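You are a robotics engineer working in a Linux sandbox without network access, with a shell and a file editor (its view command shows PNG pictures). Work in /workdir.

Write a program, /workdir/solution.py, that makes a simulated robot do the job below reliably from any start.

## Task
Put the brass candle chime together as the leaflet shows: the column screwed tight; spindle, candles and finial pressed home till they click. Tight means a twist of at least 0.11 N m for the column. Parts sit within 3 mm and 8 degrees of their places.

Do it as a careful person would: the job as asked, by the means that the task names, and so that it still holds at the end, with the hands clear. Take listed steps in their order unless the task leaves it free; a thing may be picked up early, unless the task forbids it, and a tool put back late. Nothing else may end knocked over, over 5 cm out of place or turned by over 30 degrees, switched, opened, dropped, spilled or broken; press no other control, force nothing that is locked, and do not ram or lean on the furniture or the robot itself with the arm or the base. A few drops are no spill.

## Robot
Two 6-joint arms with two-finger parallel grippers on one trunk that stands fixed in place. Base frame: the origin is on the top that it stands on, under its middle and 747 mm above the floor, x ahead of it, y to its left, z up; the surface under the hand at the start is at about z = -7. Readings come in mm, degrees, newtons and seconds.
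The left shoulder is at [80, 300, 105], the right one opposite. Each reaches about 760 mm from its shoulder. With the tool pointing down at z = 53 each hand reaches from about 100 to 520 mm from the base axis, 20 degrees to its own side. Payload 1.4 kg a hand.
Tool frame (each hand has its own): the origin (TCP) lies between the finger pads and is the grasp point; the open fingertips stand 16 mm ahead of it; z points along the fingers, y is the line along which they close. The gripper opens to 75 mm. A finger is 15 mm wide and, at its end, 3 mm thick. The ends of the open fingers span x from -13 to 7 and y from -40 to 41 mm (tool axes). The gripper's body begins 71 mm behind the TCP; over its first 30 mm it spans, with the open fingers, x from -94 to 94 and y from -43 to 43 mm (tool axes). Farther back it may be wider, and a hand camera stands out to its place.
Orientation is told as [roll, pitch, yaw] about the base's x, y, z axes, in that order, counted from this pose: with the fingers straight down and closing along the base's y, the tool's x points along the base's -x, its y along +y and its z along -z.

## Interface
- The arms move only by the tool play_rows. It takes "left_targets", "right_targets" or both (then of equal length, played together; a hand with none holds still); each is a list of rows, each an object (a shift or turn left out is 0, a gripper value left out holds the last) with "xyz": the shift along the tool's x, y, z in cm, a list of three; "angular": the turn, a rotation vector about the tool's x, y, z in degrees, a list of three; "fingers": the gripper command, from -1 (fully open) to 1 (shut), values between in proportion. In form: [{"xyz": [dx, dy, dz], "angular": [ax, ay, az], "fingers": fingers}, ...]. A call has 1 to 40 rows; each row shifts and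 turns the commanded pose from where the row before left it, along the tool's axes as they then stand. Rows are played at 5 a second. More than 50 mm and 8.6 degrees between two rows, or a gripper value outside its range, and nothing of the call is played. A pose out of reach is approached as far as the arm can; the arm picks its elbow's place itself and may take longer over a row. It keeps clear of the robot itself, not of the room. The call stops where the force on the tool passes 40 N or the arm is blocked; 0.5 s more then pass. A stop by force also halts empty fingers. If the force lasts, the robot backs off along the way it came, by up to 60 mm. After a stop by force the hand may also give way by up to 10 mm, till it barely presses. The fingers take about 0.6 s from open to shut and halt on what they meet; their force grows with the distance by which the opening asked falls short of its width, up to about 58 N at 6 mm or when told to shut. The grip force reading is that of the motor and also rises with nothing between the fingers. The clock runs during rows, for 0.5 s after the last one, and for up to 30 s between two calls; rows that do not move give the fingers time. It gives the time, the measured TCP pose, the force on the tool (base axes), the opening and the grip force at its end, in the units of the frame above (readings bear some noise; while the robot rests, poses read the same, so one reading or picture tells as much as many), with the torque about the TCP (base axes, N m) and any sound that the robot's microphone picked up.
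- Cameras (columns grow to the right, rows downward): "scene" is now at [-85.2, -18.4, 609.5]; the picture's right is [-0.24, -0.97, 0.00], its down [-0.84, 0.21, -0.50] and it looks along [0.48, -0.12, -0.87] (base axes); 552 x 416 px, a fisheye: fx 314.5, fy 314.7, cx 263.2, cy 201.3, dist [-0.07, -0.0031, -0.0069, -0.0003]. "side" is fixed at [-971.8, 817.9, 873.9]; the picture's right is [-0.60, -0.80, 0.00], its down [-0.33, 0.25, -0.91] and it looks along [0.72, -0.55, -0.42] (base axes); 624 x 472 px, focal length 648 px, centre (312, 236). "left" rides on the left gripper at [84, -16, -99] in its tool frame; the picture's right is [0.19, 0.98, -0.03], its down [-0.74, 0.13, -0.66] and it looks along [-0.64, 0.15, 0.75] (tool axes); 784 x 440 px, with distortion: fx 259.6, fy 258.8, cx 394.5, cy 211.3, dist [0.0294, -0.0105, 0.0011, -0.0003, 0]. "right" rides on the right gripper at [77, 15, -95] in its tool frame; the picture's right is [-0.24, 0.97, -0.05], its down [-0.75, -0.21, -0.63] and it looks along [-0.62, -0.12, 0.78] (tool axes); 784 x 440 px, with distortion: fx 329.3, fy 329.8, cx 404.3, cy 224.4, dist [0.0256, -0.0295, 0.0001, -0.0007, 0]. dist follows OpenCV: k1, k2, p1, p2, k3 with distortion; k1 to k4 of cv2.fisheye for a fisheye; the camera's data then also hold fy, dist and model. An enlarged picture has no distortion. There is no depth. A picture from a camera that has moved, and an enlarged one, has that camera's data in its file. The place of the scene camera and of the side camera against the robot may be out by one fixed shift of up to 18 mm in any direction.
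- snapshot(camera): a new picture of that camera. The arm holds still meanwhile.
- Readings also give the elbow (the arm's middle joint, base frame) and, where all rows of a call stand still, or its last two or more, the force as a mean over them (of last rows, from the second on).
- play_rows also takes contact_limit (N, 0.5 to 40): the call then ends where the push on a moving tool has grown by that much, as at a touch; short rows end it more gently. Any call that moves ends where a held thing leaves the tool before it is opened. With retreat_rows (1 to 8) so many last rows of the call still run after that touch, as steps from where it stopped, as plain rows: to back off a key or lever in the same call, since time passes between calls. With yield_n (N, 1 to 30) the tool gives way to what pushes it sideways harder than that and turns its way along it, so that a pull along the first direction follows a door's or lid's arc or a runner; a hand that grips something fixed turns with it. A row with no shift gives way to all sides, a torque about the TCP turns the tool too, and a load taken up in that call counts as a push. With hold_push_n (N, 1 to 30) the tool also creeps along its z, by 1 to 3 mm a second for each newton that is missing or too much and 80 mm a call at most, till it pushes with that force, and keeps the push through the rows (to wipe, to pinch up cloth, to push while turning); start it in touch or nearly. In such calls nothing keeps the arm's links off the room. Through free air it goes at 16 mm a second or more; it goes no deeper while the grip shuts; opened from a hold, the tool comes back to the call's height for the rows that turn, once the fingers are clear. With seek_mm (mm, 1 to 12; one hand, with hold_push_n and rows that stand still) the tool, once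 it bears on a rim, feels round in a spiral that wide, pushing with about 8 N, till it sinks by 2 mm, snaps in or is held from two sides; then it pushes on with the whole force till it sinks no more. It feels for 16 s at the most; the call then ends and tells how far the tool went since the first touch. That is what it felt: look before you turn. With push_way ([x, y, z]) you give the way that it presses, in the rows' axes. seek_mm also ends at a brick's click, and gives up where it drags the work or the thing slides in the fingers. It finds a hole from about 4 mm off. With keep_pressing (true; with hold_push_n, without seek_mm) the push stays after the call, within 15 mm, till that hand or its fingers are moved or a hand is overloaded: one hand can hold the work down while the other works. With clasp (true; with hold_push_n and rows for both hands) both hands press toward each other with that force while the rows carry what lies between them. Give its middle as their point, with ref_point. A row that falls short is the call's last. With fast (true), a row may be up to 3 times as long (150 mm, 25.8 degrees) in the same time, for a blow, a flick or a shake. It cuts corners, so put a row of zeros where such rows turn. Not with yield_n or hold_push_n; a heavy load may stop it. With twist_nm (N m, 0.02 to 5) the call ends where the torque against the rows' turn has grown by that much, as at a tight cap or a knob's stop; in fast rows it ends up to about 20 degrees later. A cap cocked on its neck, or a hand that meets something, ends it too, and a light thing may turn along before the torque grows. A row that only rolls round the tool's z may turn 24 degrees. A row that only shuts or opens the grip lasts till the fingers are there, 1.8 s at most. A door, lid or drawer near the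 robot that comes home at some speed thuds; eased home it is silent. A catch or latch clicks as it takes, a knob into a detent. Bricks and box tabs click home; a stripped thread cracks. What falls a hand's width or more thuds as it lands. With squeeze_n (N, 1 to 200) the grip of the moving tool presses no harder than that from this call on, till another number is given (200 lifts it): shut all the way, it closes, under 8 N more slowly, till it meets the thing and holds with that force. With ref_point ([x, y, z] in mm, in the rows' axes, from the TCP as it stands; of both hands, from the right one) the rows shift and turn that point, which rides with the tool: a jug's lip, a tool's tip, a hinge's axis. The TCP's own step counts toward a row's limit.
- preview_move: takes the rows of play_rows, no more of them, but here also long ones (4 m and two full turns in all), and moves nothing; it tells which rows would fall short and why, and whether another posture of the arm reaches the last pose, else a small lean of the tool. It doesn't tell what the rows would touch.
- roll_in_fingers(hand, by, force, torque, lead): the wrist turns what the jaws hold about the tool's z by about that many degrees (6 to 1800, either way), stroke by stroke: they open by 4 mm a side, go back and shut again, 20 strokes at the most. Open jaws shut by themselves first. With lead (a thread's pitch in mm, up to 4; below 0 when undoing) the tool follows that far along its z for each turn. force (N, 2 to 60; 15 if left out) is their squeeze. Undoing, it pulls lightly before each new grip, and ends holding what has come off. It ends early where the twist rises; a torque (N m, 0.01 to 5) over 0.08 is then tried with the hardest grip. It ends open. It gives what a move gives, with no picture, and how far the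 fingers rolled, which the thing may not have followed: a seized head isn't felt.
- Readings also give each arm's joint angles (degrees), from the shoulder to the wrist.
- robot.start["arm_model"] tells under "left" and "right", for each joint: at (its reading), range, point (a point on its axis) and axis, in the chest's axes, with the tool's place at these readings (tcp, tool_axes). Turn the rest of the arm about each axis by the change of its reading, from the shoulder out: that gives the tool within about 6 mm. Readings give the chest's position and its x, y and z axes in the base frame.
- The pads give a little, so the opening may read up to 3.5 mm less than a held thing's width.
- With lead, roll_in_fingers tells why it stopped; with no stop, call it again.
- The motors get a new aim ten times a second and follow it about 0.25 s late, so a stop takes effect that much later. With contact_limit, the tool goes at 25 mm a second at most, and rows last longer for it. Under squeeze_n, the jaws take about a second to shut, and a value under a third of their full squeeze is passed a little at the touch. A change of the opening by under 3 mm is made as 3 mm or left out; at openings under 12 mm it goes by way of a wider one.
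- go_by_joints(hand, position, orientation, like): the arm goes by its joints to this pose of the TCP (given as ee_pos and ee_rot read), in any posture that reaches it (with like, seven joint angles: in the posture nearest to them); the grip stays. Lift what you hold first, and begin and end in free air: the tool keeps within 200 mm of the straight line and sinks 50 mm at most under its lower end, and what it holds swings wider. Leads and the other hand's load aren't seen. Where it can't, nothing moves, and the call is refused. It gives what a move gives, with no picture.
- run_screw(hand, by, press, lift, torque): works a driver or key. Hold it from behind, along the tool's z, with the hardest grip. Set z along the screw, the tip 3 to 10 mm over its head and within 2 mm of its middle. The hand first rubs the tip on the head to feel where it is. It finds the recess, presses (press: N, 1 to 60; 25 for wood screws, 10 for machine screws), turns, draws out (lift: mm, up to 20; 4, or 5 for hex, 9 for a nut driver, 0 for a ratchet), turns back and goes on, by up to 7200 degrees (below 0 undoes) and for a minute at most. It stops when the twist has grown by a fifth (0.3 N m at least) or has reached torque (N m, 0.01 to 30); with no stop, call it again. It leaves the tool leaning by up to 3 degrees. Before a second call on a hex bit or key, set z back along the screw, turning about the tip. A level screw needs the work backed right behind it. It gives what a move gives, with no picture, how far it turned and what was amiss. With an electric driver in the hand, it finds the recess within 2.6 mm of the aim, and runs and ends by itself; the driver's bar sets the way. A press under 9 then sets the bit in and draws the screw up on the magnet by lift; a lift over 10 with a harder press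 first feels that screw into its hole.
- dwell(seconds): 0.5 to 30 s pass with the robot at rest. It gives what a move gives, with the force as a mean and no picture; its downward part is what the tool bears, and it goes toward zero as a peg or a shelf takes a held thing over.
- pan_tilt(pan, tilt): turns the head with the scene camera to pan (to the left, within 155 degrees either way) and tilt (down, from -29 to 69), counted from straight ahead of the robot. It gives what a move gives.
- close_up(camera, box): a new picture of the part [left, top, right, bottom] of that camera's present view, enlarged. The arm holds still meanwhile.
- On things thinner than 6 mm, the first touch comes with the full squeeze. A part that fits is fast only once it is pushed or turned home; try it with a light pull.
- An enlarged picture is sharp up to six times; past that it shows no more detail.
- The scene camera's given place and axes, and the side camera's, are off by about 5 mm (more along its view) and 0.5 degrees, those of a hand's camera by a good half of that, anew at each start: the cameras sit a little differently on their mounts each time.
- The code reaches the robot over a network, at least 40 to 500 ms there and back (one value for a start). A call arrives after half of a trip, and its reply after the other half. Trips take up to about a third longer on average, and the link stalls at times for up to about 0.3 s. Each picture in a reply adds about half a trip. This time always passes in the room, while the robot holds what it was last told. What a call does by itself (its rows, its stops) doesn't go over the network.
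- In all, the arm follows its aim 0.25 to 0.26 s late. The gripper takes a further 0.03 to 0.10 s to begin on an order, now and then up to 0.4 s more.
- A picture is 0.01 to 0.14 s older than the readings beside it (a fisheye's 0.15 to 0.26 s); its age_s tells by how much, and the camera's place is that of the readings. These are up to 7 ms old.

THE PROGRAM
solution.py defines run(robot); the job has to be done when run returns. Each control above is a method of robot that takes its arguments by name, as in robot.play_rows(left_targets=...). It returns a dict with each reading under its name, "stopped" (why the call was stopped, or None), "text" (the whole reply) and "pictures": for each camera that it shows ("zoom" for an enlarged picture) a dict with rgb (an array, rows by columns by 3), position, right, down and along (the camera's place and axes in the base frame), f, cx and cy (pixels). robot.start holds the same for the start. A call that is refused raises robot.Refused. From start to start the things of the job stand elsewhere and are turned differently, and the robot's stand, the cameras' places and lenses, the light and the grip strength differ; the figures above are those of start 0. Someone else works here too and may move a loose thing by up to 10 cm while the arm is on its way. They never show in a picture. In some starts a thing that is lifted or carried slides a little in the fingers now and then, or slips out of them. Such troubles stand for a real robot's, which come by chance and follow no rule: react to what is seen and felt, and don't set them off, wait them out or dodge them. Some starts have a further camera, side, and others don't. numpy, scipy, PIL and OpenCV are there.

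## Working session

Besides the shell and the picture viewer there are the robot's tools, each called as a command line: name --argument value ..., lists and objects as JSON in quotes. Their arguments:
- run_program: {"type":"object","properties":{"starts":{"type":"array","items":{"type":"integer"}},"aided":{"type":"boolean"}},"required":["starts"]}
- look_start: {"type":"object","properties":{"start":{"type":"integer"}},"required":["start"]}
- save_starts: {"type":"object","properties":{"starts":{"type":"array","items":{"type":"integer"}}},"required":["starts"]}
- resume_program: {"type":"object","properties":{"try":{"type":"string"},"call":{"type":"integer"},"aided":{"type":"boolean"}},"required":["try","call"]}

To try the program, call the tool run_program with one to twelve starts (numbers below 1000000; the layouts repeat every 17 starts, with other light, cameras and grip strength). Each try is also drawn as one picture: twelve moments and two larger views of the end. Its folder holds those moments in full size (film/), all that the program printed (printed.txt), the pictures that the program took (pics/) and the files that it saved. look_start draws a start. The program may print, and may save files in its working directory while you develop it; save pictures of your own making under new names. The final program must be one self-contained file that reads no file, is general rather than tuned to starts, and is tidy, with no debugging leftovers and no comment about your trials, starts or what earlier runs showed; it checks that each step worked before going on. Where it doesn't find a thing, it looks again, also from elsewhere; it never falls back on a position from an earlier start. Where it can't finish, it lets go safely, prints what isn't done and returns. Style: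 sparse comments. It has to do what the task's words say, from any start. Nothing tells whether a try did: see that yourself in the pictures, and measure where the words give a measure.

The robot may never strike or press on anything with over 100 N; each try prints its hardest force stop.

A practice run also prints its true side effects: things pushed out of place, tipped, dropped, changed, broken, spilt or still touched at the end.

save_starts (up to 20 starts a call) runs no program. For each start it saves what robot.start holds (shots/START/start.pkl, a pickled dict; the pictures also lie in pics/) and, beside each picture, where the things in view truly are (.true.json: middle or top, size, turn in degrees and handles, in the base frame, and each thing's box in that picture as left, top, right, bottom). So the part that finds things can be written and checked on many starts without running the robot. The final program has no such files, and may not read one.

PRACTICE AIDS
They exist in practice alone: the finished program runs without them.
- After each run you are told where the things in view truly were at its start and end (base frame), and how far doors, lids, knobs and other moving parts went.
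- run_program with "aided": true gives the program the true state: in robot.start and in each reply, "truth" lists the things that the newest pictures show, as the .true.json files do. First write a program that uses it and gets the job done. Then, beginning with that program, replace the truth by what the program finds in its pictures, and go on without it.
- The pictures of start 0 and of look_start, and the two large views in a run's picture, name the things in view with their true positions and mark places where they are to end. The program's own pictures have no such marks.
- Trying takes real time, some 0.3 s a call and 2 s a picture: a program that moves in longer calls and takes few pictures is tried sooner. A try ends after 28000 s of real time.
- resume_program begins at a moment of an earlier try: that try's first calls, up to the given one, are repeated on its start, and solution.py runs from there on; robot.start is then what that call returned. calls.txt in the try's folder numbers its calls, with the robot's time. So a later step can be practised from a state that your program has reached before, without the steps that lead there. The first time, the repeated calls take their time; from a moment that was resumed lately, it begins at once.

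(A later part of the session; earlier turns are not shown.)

```bash
cd /workdir && cat tools/plans.sh tools/rand.sh tools/st.sh tools/dev_sol.sh; cat src/dev.py
```

```text
cd /workdir/exp; python3 t_plan.py 0 2 4 6 8 10 12 14 16 > /tmp/a.txt 2>&1 & python3 t_plan.py 1 3 5 7 9 11 13 15 > /tmp/b.txt 2>&1; wait; sort -n /tmp/a.txt /tmp/b.txt
cd /workdir/exp; A=""; B=""; i=0; for s in "$@"; do if ((i++%2)); then A="$A $s"; else B="$B $s"; fi; done
timeout 570 python3 t_rand.py $A > /tmp/a.txt 2>&1 & timeout 570 python3 t_rand.py $B > /tmp/b.txt 2>&1; wait; sort -n /tmp/a.txt /tmp/b.txt | sed 's/  */ /g; s/\[ /[/g' | cut -c1-250 | awk 'NF>1'; cat /tmp/a.txt /tmp/b.txt | wc -l
#!/bin/bash
# st.sh RUN : one line of events per try
for d in /workdir/runs/$1*; do echo -n "$(basename $d): "; grep "PLAN\|SETBACK\|PUT\|thud\|REFUSED" $d/log.txt | sed 's/|[0-9]*|[0-9]*//' | awk '{ if ($2=="PLAN") { sub(/fan wheel/,"fan"); printf "%s:%s(%.0f %s%s) ", $1,substr($3,1,3),$4,substr($5,1,1),$6 } else if ($2=="SETBACK") { $2=""; gsub(/ the /," "); printf "[%s] ", substr($0,1,60) } else if ($2=="PUT") printf "%s:PUT-%s ",$1,$3; else printf "%s:THUD ",$1 }'; tail -1 $d/log.txt | cut -d' ' -f1; done
#!/bin/bash
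# dev_sol.sh [run call] : writes a dev solution.py (full run or resume)
if [ -z "$1" ]; then body="m_main.run(dev.Tap(robot))"; else body="m_main.work(dev.resume(m_main.Cell,'$1',$2,robot))"; fi
cat > /workdir/solution.py <<EOT
import sys; sys.path.insert(0,'/workdir/src')
import m_main,dev
def run(robot):
    $body
EOT
"""Development aids; never part of the final program."""
import os,pickle,time,copy,resource
import numpy as np, cv2
cv2.setNumThreads(1)
np.set_printoptions(precision=2,suppress=True,linewidth=200)
S=dict(n=0,k=0,t0=time.time(),truth={},sim=0,out='.',echo=False,views=[],all=[])
def fmt(x):
    if isinstance(x,(float,np.floating)): return '%.2f'%x
    if isinstance(x,(list,tuple)): return '['+' '.join(fmt(y) for y in x)+']'
    return str(x)
def log(*a):
    s='%d|%d|%d '%(S['n'],time.time()-S['t0'],time.process_time())+' '.join(fmt(x) for x in a)
    if S['echo']: print(s)
    else: open(S['out']+'/log.txt','a').write(s+'\n')
def draw(traces):
    ims={}
    for t in traces:
        im=ims.setdefault(id(t.view),np.ascontiguousarray(t.view.rgb[...,::-1]))
        uv=t.pixels(t.body.pose())[0]
        for a,h in zip(uv,getattr(t,'hits',np.ones(len(uv)))): cv2.circle(im,tuple((a*16).clip(-1e6,1e6).astype(int)),14,(0,255,0) if h else (255,0,255),-1,16,4)
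    return list(ims.values())
def off(body):
    """believed middle minus the nearest true one"""
    T=[t for t in S['all'] if t['name'].endswith(body.kind.name)]
    if not T: return '?'
    t=min(T,key=lambda t:np.linalg.norm(body.middle()-t['centre']))
    return 'off %s tilt %.0f/%d'%((body.middle()-t['centre']).round(1),np.degrees(np.arccos(np.clip(body.axis()[2],-1,1))),t['tilt'])
def note(truth):
    if not truth: return
    S['truth']=truth; keep=[]
    for t in S['all']:
        same=[u for u in truth if u['name']==t['name']]
        most={'chime candle':4,'bell':2}.get(t['name'],1)
        if len(same)+sum(u['name']==t['name'] for u in keep)<most and all(np.linalg.norm(np.subtract(u['centre'],t['centre']))>5 for u in same): keep.append(t)
    S['all']=list(truth)+keep
def show(traces,tag,*more):
  for t in traces:
    S['k']+=1; wide=t.scale*t.body.shape.radius<70 or t.view.size[0]>800
    if wide and tag=='sight' and t.support>.55 and len(traces)==1: return
    log(' ',tag,'#%d'%S['k'],'%s/%s:%.2f(%d,%.2f)'%(t.view.camera.name[0],t.body.kind.name[:4]+t.body.kind.name[7:8],t.support,len(t),t.share),*[m.round(1) if isinstance(m,np.ndarray) else m for m in more*(t is traces[-1])])
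    os.makedirs(S['out']+'/dbg',exist_ok=True)
    if S.get('cell') and t.support>.5 and t.view.camera.carrier and t.body.kind.name in ('candle','carousel','fan wheel','finial','spindle') and os.path.exists('/workdir/v/DUMP'): dump(t)
    cv2.imwrite(S['out']+'/dbg/%04d.jpg'%S['k'],draw([t])[0],[1,85])
class Tap:
    """Counts calls and records replies."""
    def __init__(s,robot):
        s.start=robot.start; s.Refused=robot.Refused; s._r=robot; note(robot.start.get('truth'))
        s._f=open('replies.pkl','wb'); s._rec('start',{},robot.start)
    def _rec(s,name,k,r):
        r=dict(r)
        if 'pictures' in r: r['pictures']={c:dict(p,rgb=p['rgb'].shape) for c,p in r['pictures'].items()}
        pickle.dump((S['n'],name,k,r),s._f); s._f.flush()
    def __getattr__(s,name):
        if name.startswith('_'): raise AttributeError(name)
        def f(**k):
            S['n']+=1
            if S['n']>1500 or os.path.exists('/workdir/v/STOP'): raise SystemError('dev limit')
            try: r=getattr(s._r,name)(**k)
            except s.Refused as e: log('REFUSED',name,e); s._rec(name,k,{'refused':str(e)}); raise
            s._rec(name,k,r)
            note(r.get('truth'))
            odd=[l for l in r['text'].split('\n') if not l.startswith(('left_','right_','time_s','chest','head pan','taken')) and 'joints allow' not in l and 'of its own' not in l]
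            if odd or r['stopped']: log('  >>',name,r['stopped'],odd)
            return r
        return f
def checkpoint(c,tag):
    S['cell']=c
    who=lambda x:None if x is None else (c.arms+c.bodies).index(x)
    import c_parts; seats=sum(c_parts.STEPS,[])
    pickle.dump(dict(saved=c.belief.save(),found=[b.found for b in c.bodies],perched=[b.perched for b in c.bodies],secure=[b.secure for b in c.bodies],carrier=[who(b.carrier) for b in c.bodies],seat=[b.seat and seats.index(b.seat) for b in c.bodies],riders=[who(b) for b in c.base.riders],
      clutter=c.clutter,arms=[(a.aim,a.trim,who(a.held),a.calibrated) for a in c.arms],reading={k:v for k,v in c.link.reading.items() if k!='pictures'},all=S['all'],first=S.get('first',os.getcwd())),open('ck%d.pkl'%S['n'],'wb'))
    log('CHECKPOINT',tag)
def resume(Cell,run,n,robot=None):
    import sys,c_parts; sys.path.insert(0,'/workdir/tools'); import rec
    W=pickle.load(open('/workdir/runs/%s/ck%d.pkl'%(run,n),'rb')); c=Cell(rec.Replay(W['first'],False)); who=lambda i:None if i is None else (c.arms+c.bodies)[i]; seats=sum(c_parts.STEPS,[])
    c.link.reading=W['reading']
    for a,(aim,trim,held,cal) in zip(c.arms,W['arms']): a.read(); a.aim,a.trim,a.held,a.calibrated=aim,trim,who(held),cal
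    c.belief.restore(W['saved']); c.clutter=W['clutter']; c.base.riders=[who(i) for i in W['riders']]
    for b,f,k,s in zip(c.bodies,W['found'],W['carrier'],W['seat']): b.found,b.carrier,b.seat=f,who(k),None if s is None else seats[s]
    for b,s in zip(c.bodies,W.get('secure',())): b.secure=s
    S.update(n=n,all=W['all'],first=W['first'])
    for b,s in zip(c.bodies,W.get('perched',())): b.perched=s
    for a in c.arms: a.band=a.held and a.held.kind.bands[0]; a.closed=bool(a.held)
    if robot:
        c.link.robot=Tap(robot); c.link.reading=robot.start
        if robot.start['time_s']>W['reading']['time_s']+3:
            for a in c.arms: a.read(); a.aim,a.adrift=a.reported,True
    return c
def mem(): return resource.getrusage(resource.RUSAGE_SELF).ru_maxrss//1024
def rel(body):
    """true middle of the nearest thing of that kind against the base's axis and foot"""
    T=[t for t in S['all'] if t['name'].endswith(body.kind.name)]; B=[t for t in S['all'] if t['name']=='chime base']
    if not T or not B: return '?'
    t=min(T,key=lambda t:np.linalg.norm(body.middle()-t['centre'])); b=B[0]
    return 'true r%.0f h%.0f y%.0f t%d'%(np.linalg.norm(np.subtract(t['centre'],b['centre'])[:2]),t['foot_top_z'][0]-b['foot_top_z'][0],t['yaw'],t['tilt'])
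def dump(t):
    from e_belief import inv,apply,unhidden
    C=inv(t.view.camera.pose()); b=t.body; hid=~unhidden(apply(C@b.pose(),b.shape.skin),np.zeros(3),[(s,C@T) for s,T in S['cell'].solids([b])])
    pickle.dump(dict(M=C@b.pose(),f=t.view.f,centre=t.view.centre,png=cv2.imencode('.png',t.view.rgb)[1],hidden=b.shape.skin[hid],shown=b.shape.skin[~hid],held=b.carrier is t.view.camera.carrier),open('/workdir/v/sights/%s_%s_%04d.pkl'%(b.kind.name.replace(' ',''),os.path.basename(os.getcwd()),S['k']),'wb'))

def setback(e):
    import traceback
    log('SETBACK',e)
    S['lost']=S.get('lost',0)+('not found' in str(e) or 'cannot be got' in str(e))
    if S['lost']>S.get('most',99): raise SystemError('dev: given up')
    if type(e).__name__!='Setback': log('BUG',traceback.format_exc()); print(traceback.format_exc()[-600:])

def clumsy(M,names):
    """practice of the recovery: lets each of these parts fall once"""
    names=list(names); use=M.use_load
    def f(cell,arm):
        b=arm.held
        if b.kind.name not in names: return use(cell,arm)
        names.remove(b.kind.name); sp=M.Space(cell,arm); rng=cell.rng
        for _ in range(3000):
            q=arm.angles()+rng.normal(0,1,6)*(15,15,15,30,30,30); T=arm.tool_at(q)@b.local(); p=M.apply(T,b.shape.middle)
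            if 50<p[2]<110 and 170<p[0]<440 and M.norm(p-b.middle())<200 and (T[2,2]<.3 or b.kind.name!='bell') and (T[2,2]>.9 or b.kind.name not in('fan wheel','carousel')) and sp.clearance(q)>14: cell.go(arm,q); break
        arm.open_to(45); log('THUD dropped',b.kind.name,b.middle()); raise M.Setback('dropped')
    M.use_load=f

def butter(M,names,seed=0):
    """practice of the recovery: lets each of these parts fall once over the chime"""
    names=list(names); low=M.Fitting.insert; rng=np.random.default_rng(seed)
    def f(s):
        b=s.body
        if b.kind.name not in names: return low(s)
        names.remove(b.kind.name)
        s.cell.go(s.arm,s.arm.solve(M.shifted(s.tool(s.seat.meet+rng.uniform(12,35)),rng.normal(0,2.5,3)*(1,1,0))))
        s.arm.open_to(s.arm.opening+12); log('THUD dropped',b.kind.name,b.middle()); raise M.Setback('dropped')
    M.Fitting.insert=f
def scene(c,views,body,spot):
    if S.get('offline'): return
    checkpoint(c,'scene'); os.makedirs('/workdir/v/scenes',exist_ok=True); run=os.path.basename(os.getcwd())
    pickle.dump(dict(run=run,n=S['n'],body=c.bodies.index(body),spot=spot,views=[(v.camera.name,cv2.imencode('.png',v.rgb)[1],v.f,v.centre) for v in views],reported=[a.reported for a in c.arms]),open('/workdir/v/scenes/%s_%04d_%s.pkl'%(run,S['n'],body.kind.name[:3]),'wb'))
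```

```bash
cd /workdir && (bash tools/plans.sh > /tmp/plans_out.txt 2>&1 &) ; cat src/m_main.py src/k_work.py src/l_fit.py
```

```text
from l_fit import *  # DEV


# ---------------------------------------------------------------- the job

PATIENCE = 16               # tries for each part


def set_aside(cell, arm):
    goal = to_spot(cell, arm.held, [present_grasp(arm)])[2]
    if goal is None:
        raise Setback(f'there is no place for the {arm.held.kind.name}')
    dev.log('PUT', arm.held.kind.name, goal[:3, 3], goal[:3, 2])  # DEV
    put_down(cell, arm, goal)


def use_load(cell, arm):
    """Fits the part in the hand if it is due and suitably held, or else puts it where it is easier to take."""
    body, seats = arm.held, cell.open_seats()
    k = to_seat(cell, body, body.pose(), seats, [present_grasp(arm)])[2] if seats[0].kind is body.kind else None
    if k is None:
        return set_aside(cell, arm)
    fitting = Fitting(cell, arm, seats[k])
    fitting.draw_near()
    if not look_at_load(cell, arm) or barely_held(arm) and body.kind.slimness < 6 and not arm.failed:
        return set_aside(cell, arm)
    fitting.approach()
    fitting.insert()
    return fitting.finish()


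def refit(cell, body):
    """Takes hold of a part that sits short of home and pushes it again."""
    grasp = to_seat(cell, body, body.pose(), [body.seat])[1]
    if not grasp:
        raise Setback(f'the {body.kind.name} cannot be gripped where it sits')
    take_hold(cell, body, grasp)
    Fitting(cell, grasp.arm, body.seat).finish()


def boxed_in(cell, body):
    """Whether the growing chime would leave no easy way to take this later part."""
    if norm(body.middle() - cell.base.middle()) > 260:
        return False
    with foreseen(cell, body):
        later = next((grasp.cost for grasp in grasps(cell, body, body.pose()) if grasp.cost < 8), math.inf)
    return later > 8 and any(grasp.cost < 6 for grasp in grasps(cell, body, body.pose(), anyhow=True))


def next_pick(cell):
    """The part to take up next and the grasp for it: to fit it, to put it better, or to get it out of the way."""
    def moving(part):
        return *to_spot(cell, part, list(grasps(cell, part, part.pose(), anyhow=True))), part

    seats = cell.open_seats()
    due, plans = cell.loose(seats[0].kind), []
    due = [b for b in due if norm(b.middle() - cell.base.middle()) < 125 and not b.in_holder(b.pose())] or due
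    others = [b for b in cell.bodies if b.known and not (b.fitted or b.kind.flat or b in due)]
    for body in others:
        if boxed_in(cell, body) and (plan := moving(body))[0] < UNSURE:
            return body, plan[1]
    for body in due:
        if all(plan[0] > 4 for plan in plans):
            plans.append((*to_seat(cell, body, body.pose(), seats), body))
    for body in due:
        if all(plan[0] > 20 for plan in plans):
            plans.append(moving(body))
    for body in sorted(others, key=lambda b: norm(b.middle() - due[0].middle())):
        if not any(plan[1] for plan in plans) and norm(body.middle() - due[0].middle()) < 70 + body.shape.radius:
            plans.append(moving(body))
    _, grasp, _, body = min(plans, key=lambda plan: plan[0])
    dev.S['cost'] = min(plan[0] for plan in plans)  # DEV
    grasp = grasp or min(grasps(cell, body, body.pose(), anyhow=True), key=lambda grasp: grasp.cost, default=None)
    return body, grasp or pinch(cell, body)


def advance(cell):
    """Does the next thing that the state of the job calls for."""
    if not all(arm.calibrated for arm in cell.arms):
        if not cell.base.known:
            cell.find_missing(cell.panorama(), cell.bodies)
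        return cell.calibrate(next(arm for arm in cell.arms if not arm.calibrated))
    for arm in cell.arms:
        if arm.held:
            if not all(b.known for b in cell.bodies):
                cell.survey(cell.base)
            dev.checkpoint(cell, 'held')  # DEV
            return (use_load if look_at_load(cell, arm) else set_aside)(cell, arm)
    if all(body.secure for body in cell.base.riders):
        cell.survey(cell.base, *cell.loose(cell.open_seats()[0].kind))
    elif not cell.base.known:
        cell.survey(cell.base)
    dev.checkpoint(cell, 'next')  # DEV
    for body in cell.base.riders:
        if not body.secure:
            return (screw_tight if body.seat.finish == 'screw' else refit)(cell, body)
    body, grasp = next_pick(cell)
    if not grasp:
        body.found = False
        raise Setback(f'the {body.kind.name} cannot be got at')
    dev.log('PLAN', body.kind.name, min(dev.S.pop('cost', -1), 999), grasp.arm.side, grasp.slant, grasp.band.width, grasp.spare, grasp.cost, dev.off(body), grasp.lift, grasp.deeper)  # DEV
    pick(cell, body, grasp)
    return use_load(cell, grasp.arm)


def recover(cell):
    """Gets the hands clear after a setback and notes what has slipped out of them."""
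    for arm in cell.arms:
        if arm.held and not gripping(arm):
            write_off(arm)
        if not arm.held and arm.closed:
            arm.open_to(arm.opening + SPARE)
        if Space(cell, arm).clearance(arm.angles()) < 10:
            if arm.held:
                arm.glide(raised(arm.pose(), 20), 5)
            else:
                withdraw(cell, arm, None)


def leave(cell):
    """Gets the hands empty and away, and takes a last look at the chime."""
    for arm in sorted(cell.arms, key=lambda arm: bool(arm.held)):
        if arm.held:
            set_aside(cell, arm)
        cell.park(arm)
    view = cell.base.known and cell.look(cell.head, cell.base, *cell.base.riders)
    for body in cell.base.riders:
        body.estimate.loosen(spread(0, (0, 0, body.kind.period / 3)))
        if cell.sight(body, view, least=0.35, widest=1) is False:
            print(f'The {body.kind.name} was not seen in its place at the end.')


def attempt(cell, *steps):
    """Takes the steps in turn; False if one fails. The postures in which it did are shunned for a while."""
    try:
        for step in steps:
            step(cell)
    except (Setback, ValueError, LookupError) as setback:
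        print('Setback:', setback)
        dev.setback(setback)  # DEV
        for arm in cell.arms:
            arm.failed += [arm.angles()] * (not arm.is_parked())
        return False
    return True


def undone(cell):
    done = [b.seat for b in cell.base.riders if b.secure]
    return [seat.kind.name for seats in STEPS for seat in seats if seat not in done]


def work(cell):
    tries, fine = 0, True
    while (left := undone(cell)) and tries < PATIENCE:
        tries, fine = tries + 1, attempt(cell, advance) if fine else attempt(cell, recover, advance)
        if undone(cell) != left:
            tries = 0
            for arm in cell.arms:
                arm.failed.clear()
    if not any(attempt(cell, recover, leave) for _ in range(4)):
        print('The hands are not clear.')
    print('Not fitted: ' + ', '.join(left) if left else 'The chime is put together.')


def run(robot):
    cell = Cell(robot)
    cell.rise()
    work(cell)
from j_plan import *  # DEV


# ---------------------------------------------------------------- taking things up and putting them down

def gripping(arm):
    return arm.closed and arm.opening > 1.5


def write_off(arm):
    """Notes that the part is no longer held, and has to be looked for."""
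    arm.held.put(arm.held.pose(), spread(30, 30))
    arm.held.found, arm.held = False, None


def barely_held(arm):
    """Whether the middle of the part's band has slid out from between the pads."""
    x, _, z = apply(arm.held.local(), arm.band.middle)
    return x > 5.5 or z > 15.5


def look_at_load(cell, arm):
    """Sees how the part sits in the hand, where it may have slid or swung; False if that can't be made out."""
    body = arm.held
    if not gripping(arm):
        raise Setback(f'the {body.kind.name} has slipped out of the {arm.side} hand')
    for slide, least in ((2, 0.62), (7, 0.55), (12, 0.55)):
        body.may_have_slid(slide)
        if cell.sight(body, cell.look(arm.camera, body), least=least, widest=3):
            return True
    return False


def look_around(cell, arm, middle, but=None):
    """Makes sure that nothing near the middle has been moved."""
    near = [b for b in cell.bodies
            if b is not but and b.kind is not LEAFLET and norm(b.middle() - middle) < 130 + b.shape.radius]
    if not cell.check(cell.link.view(arm.camera, middle + ring(130, 0, 24), 30), near):
        raise Setback('something has been moved')


def reach_for(cell, body, grasp):
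    """Brings the open fingers round the body."""
    arm = grasp.arm

    def tool(back):
        return backed(grasp.tool(body), back)

    def look(least=0.55):
        before, close = tool(0), cell.look(arm.camera, body)
        if not cell.sight(body, close, least=0.5 if body.perched else least, widest=3) and not body.fitted:
            wide = not body.perched and cell.link.view(arm.camera, body.skin(), 30)
            body.found = bool(wide and cell.identify(body, wide, body.pose()) or cell.sight(body, close, widest=1))
            if not body.found or norm(offset(tool(0), before) / spread(12, 15)) > 1:
                raise Setback(f'the {body.kind.name} is not where it was')

    cell.park(cell.other(arm))
    arm.open_to(grasp.band.width + grasp.spare)
    cell.go(arm, arm.solve(tool(HOVER)))
    look(0.55 if body.fitted else 0.7)
    look_around(cell, arm, body.middle(), but=body)
    space = Space(cell, arm, body)
    if min(space.clearance(arm.solve(tool(back)), NIMBLE) for back in (0, 15, 30, 45)) < TIGHT / 2:
        raise Setback(f'there is too little room round the {body.kind.name}')
    arm.settle(tool(24), 2, 2)
    look()
    for within in (1.6, 1.6, 3):
        arm.ease(tool(0), 1.3)
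        look()
        dev.log('grasp miss', offset(tool(0), arm.pose())[:3] @ arm.pose()[:3, :3])  # DEV
        if norm(offset(tool(0), arm.pose())[:3]) < within:
            return
    raise Setback(f'the fingers did not get round the {body.kind.name}')


def take_hold(cell, body, grasp):
    arm = grasp.arm
    reach_for(cell, body, grasp)
    if grasp.deeper:
        arm.glide(backed(arm.pose(), -grasp.deeper), 2)
    arm.open_to(0)
    dev.log('closed', arm.opening, grasp.band.width, arm.force)  # DEV
    band = pose(p=grasp.band.middle)
    local = inv(arm.pose()) @ body.pose() @ band
    local = pose(swing(local[:3, 2], local[:3, 2] * (1, 0, 1)) @ local[:3, :3], local[:3, 3] * (1, 0, 1)) @ inv(band)
    if body.fitted:
        cell.base.riders.remove(body)
    body.put(arm.pose() @ local, spread((1.2, 0.5, 1.2), (1, 3, 2)), arm)
    arm.held, arm.band = body, grasp.band
    if not gripping(arm) or not -6 < arm.opening - grasp.band.width < 4:
        write_off(arm)
        raise Setback(f'the fingers missed the {body.kind.name}')


def pick(cell, body, grasp):
    arm = grasp.arm
    take_hold(cell, body, grasp)
    start, width = arm.pose(), arm.opening
    local = body.local()  # DEV
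    arm.glide(shifted(start, grasp.lift), 6)
    firm = abs(arm.opening - width) < 3
    if not (firm and look_at_load(cell, arm)):
        if firm:
            arm.glide(start, 6)
        write_off(arm)
        raise Setback(f'the {body.kind.name} did not come up properly')
    dev.log('in hand', offset(body.local(), local) / spread(1, 1), grasp.arm.opening)  # DEV


def withdraw(cell, arm, body):
    """Draws the open hand off the body, backward or upward as there is room."""
    T, space = arm.pose(), Space(cell, arm, body)
    ways = [unit(share * UP - (1 - share) * T[:3, 2]) for share in (0, 0.3, 0.5, 0.7, 1)]
    paths = np.array([[shifted(T, way * far * share) for share in (0.3, 0.6, 1)]
                      for far in (HOVER, 25) for way in ways])
    best = space.cheapest(paths, 0.3 * np.arange(len(paths)))[1]
    arm.glide(backed(T, 25) if best is None else paths[best, -1], 7)


def let_go(cell, arm):
    """Lets the part's weight down, opens the hand and draws it away."""
    body, arm.held = arm.held, None
    arm.follow([arm.angles()] * 2)
    before = arm.pose()  # DEV
    space = Space(cell, arm, body)
    space.opening += SPARE
    arm.open_to(arm.opening + (SPARE if space.clearance(arm.angles(), NIMBLE) > TIGHT else SNUG))
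    dev.log('opened', offset(arm.pose(), before)[:3], arm.force)  # DEV
    withdraw(cell, arm, body)


def put_down(cell, arm, goal):
    body = arm.held
    goal = placing(Space(cell, arm), body, body.local(), arm.opening, goal)[1]
    if goal is None:
        raise Setback(f'the {body.kind.name} cannot be put down there')

    def tool(height):
        return raised(goal, height) @ inv(body.local())

    cell.go(arm, arm.solve(tool(LIFT)))
    look_at_load(cell, arm)
    look_around(cell, arm, goal[:3, 3])
    arm.settle(tool(12), 1.5, 2)
    for height in range(-3, -16, -4):
        before = body.middle()[2]
        arm.glide(tool(height), 4)
        dev.log('down', height, offset(body.pose(), goal) / spread(1, 1), arm.force)  # DEV
        if before - body.middle()[2] < 2:
            break
    cell.set_down(body, body.pose())
    let_go(cell, arm)
    body.found = bool(cell.sight(body, cell.link.view(arm.camera, body.skin(), 30)))
    dev.log('stands', body.found, dev.off(body))  # DEV

from k_work import *  # DEV


# ---------------------------------------------------------------- fitting a part

class Fitting:
    """Brings the part that an arm holds to its seat, watched by all cameras that can see it."""

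    def __init__(self, cell, arm, seat):
        self.cell, self.arm, self.body, self.seat = cell, arm, arm.held, seat
        self.mates = cell.mates_of(seat)
        self.guide = self.mates[:3][-1]
        self.cameras, self.turn, self.clicks = [arm.camera, cell.head], self.body.pose(), cell.link.clicks

    def frame(self):
        """The base's frame, as the guiding part stands on it."""
        return self.guide.pose() @ inv(self.guide.seat.pose()) if self.guide.fitted else self.guide.pose()

    def tool(self, height):
        return realigned(self.turn, self.frame() @ self.seat.pose(height)) @ inv(self.body.local())

    def tip(self):
        """Where part and mate meet."""
        return apply(self.frame(), (*self.seat.place, self.seat.meet + self.body.kind.mouth))

    def place(self):
        """How far the part's mouth is off the mate's axis, and the part's height."""
        mouth = self.body.kind.mouth
        return apply(inv(self.frame() @ self.seat.pose(mouth)), self.body.point(mouth))

    def post_watcher(self):
        """Sets the other hand's camera across the first one's line of sight."""
        cell, arm, tip = self.cell, self.arm, self.tip()
        watcher, home = cell.other(arm), arm.solve(self.tool(self.seat.home))
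        postures, ways = cell.viewpoints(watcher, tip, 170, 420, 8, 55, 20000)
        along = unit((arm.camera.pose()[:3, 3] - tip)[:2])
        costs = (4 * (unit(ways[:, :2]) @ along) ** 2 + 2 * unit(ways)[:, 2] + norm(ways, axis=1) / 120
                 + watcher.awkward(postures))
        marks = np.vstack([tip + ring(7, z, 6) for z in (-12, -3, 8, 20)])
        beside = [home, home - arm.burden(home, HARDEST * (self.seat.finish == 'press')) / STIFFNESS]
        if any(cell.go_to_best(watcher, postures, costs, beside=beside,
                               test=lambda q: cell.sees(watcher, q, marks, [self.guide, self.body]) > share)
               for share in (0.85, 0.5)):
            self.cameras.append(watcher.camera)

    def measure(self):
        """Places part and mates by all cameras at once; the views have to agree."""
        cell, body = self.cell, self.body
        for arm in cell.arms:
            arm.shake(0.03)
        points = np.vstack([body.skin(), self.tip() + ring(22, -22, 60), self.tip() - 50 * UP])
        views = [view for camera in self.cameras if (view := cell.link.view(camera, points, 8))]
        if any([cell.sight(mate, view, widest=3) is False for view in views for mate in self.mates[:1]]):
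            raise Setback('the base is not where it was')
        for mate in self.mates[1:]:
            cell.sight(mate, *views, least=0.5, widest=1)
        views = [view for view in views if (trace := cell.trace(view, body, body.pose())) and len(trace) > 35]
        if all(view.camera is not cell.head for view in views):
            self.cameras = [camera for camera in self.cameras if camera.carrier]
        for slide in (0.3, 5):
            if body.fitted:
                body.estimate.loosen(spread((0, 0, slide), 0))
            else:
                body.may_have_slid(slide)
            groups = [views, *([view] for view in views if body.fitted)]
            if any(cell.sight(body, *group, least=0.5, widest=3) for group in groups):
                dev.log('measured', len(views), self.place(), dev.rel(body))  # DEV
                return
        raise Setback(f'the {body.kind.name} was not seen at its place')

    def draw_near(self):
        """Stops well over the seat and sees that the base is still there."""
        cell, arm, seat, body = self.cell, self.arm, self.seat, self.body
        space = Space(cell, arm, mates=self.mates, alone=True)
        self.turn = placing(space, body, body.local(), arm.opening, self.frame() @ seat.pose(), seat)[1]
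        if self.turn is None:
            raise Setback(f'the {body.kind.name} cannot be fitted as it is held')
        cell.park(cell.other(arm))
        space = Space(cell, arm)
        stops = [q for q in space.above(arm.solve(self.tool(seat.meet + 20))) if space.clearance(q) > 14]
        if stops:
            cell.go(arm, min(stops, key=lambda q: abs((arm.tool_at(q) @ body.local())[2, 3] - cell.table() - 130)))
        look_around(cell, arm, cell.base.point(0))

    def approach(self):
        cell, arm = self.cell, self.arm
        cell.go(arm, arm.solve(self.tool(self.seat.meet + 20)))
        self.post_watcher()
        for camera in self.cameras:
            if camera.carrier and not cell.check(cell.look(camera, cell.base), [cell.base]):
                raise Setback('the base is not where it was')
        self.measure()

    def lower(self):
        """Lowers the part; where it lands on the rim, circles with a light push till it drops in."""
        arm, T = self.arm, self.tool(self.seat.meet - 10)
        for radius in (0, 1.5, 2.5, 3.5, 5):
            if radius:
                arm.follow(arm.solve(np.array([shifted(T, p) for p in ring(radius, 0, 12)])) + arm.trim)
            else:
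                arm.glide(T, 2.5)
            dev.log('lowered', radius, self.place(), arm.force, dev.rel(self.body))  # DEV
            if self.place()[2] < self.seat.meet - 4:
                return True
        return False

    def insert(self):
        """Lines the part up just over its mate and gets it started there."""
        arm, seat = self.arm, self.seat
        for _ in range(3):
            for _ in range(3):
                arm.settle(self.tool(seat.meet + 6), 0.7, 4)
                self.measure()
                if norm(self.place()[:2]) < 0.9:
                    break
            if self.lower():
                return
            arm.glide(self.tool(seat.meet + 10), 4)
        raise Setback(f'the {self.body.kind.name} does not go in')

    def push(self, forces):
        """Bears down with one force after another till the part clicks, and eases off."""
        q, last = self.arm.solve(self.tool(max(self.place()[2] - 1, self.seat.home))) + self.arm.trim, 0
        for force in forces:
            if self.cell.link.clicks == self.clicks:
                self.arm.follow([q] * 8, np.r_[np.linspace(last, force, 7)[1:], force, force])
                dev.log('pushed', force, self.place(), self.arm.force, dev.rel(self.body))  # DEV
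                last = force
        self.arm.follow([q] * 7, np.r_[np.linspace(last, 0, 7)[1:], 0])

    def finish(self):
        cell, arm, seat, body = self.cell, self.arm, self.seat, self.body
        try:
            arm.glide(self.tool(seat.home - 4), 4)
            self.push(range(8, HARDEST + 1, 4) if seat.finish == 'press' else [2])
            dev.log('seated', self.place(), dev.rel(body))  # DEV
        finally:
            T = self.frame() @ seat.pose(max(self.place()[2] * gripping(arm), seat.home))
            cell.attach(body, seat, realigned(body.pose(), T))
            body.secure = seat.finish == 'press' and cell.link.clicks > self.clicks
            let_go(cell, arm)
        self.measure()
        body.secure |= cell.hangs_home(body)
        if not body.secure and seat.finish != 'screw':
            raise Setback(f'the {body.kind.name} is not home yet')


def screw_tight(cell, body):
    """Turns the column clockwise, stroke by stroke, till it resists with well over the twist asked for."""
    def go_round(start, end, lower):
        part = realigned(grasp.part, cell.base.pose() @ body.seat.pose(cell.height(body) - lower))
        angles = np.linspace(start, end, int(abs(end - start) / 8.1) + 2)[1:]
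        arm.follow(arm.solve(part @ spin(2, -angles) @ grasp.hold))

    def resistance(count):
        """The least of the latest twists, beyond the friction of the joints."""
        return min(twists[-count:]) - min(np.median(twists), 0.12)

    def look():
        cell.base.estimate.loosen(spread((0.7, 0.7, 0), (0, 0, 5)) * body.secure)
        body.estimate.loosen(spread((0, 0, 1), 0))
        view = cell.look(arm.camera, cell.base)
        if not cell.check(view, [cell.base]):
            raise Setback('the base is not where it was')
        cell.sight(body, view)

    grasp, sweep = turning_grasp(cell, body, cell.height(body) - body.seat.home + 3)
    if not grasp:
        raise Setback('no hand can turn the column')
    arm, twists = grasp.arm, [0.1] * 3
    reach_for(cell, body, grasp)
    for _ in range(int(6 * 360 / sweep)):
        turn = 0
        try:
            arm.open_to(0)
            while turn < sweep and not body.secure and abs(arm.opening - grasp.band.width) < 5:
                go_round(turn, turn := min(turn + (4 if resistance(1) > 0.07 else 16), sweep), 2)
                twists.append(arm.moment[2])
                body.secure = resistance(2) > 1.5 * TIGHT_TWIST
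        finally:
            arm.open_to(grasp.band.width + SPARE)
        dev.log('stroke', turn, twists[-13:], cell.height(body), dev.rel(body))  # DEV
        if body.secure or not turn:
            break
        go_round(turn, 0, 0)
        look()
    withdraw(cell, arm, body)
    look()
    dev.log('screwed', body.secure, cell.height(body), dev.rel(body))  # DEV
    body.secure &= cell.height(body) < body.seat.home + 2
    if not body.secure:
        raise Setback('the column is not tight yet')
    body.put(cell.base.pose() @ body.seat.pose(), spread(0.2, 0.2), cell.base)
```

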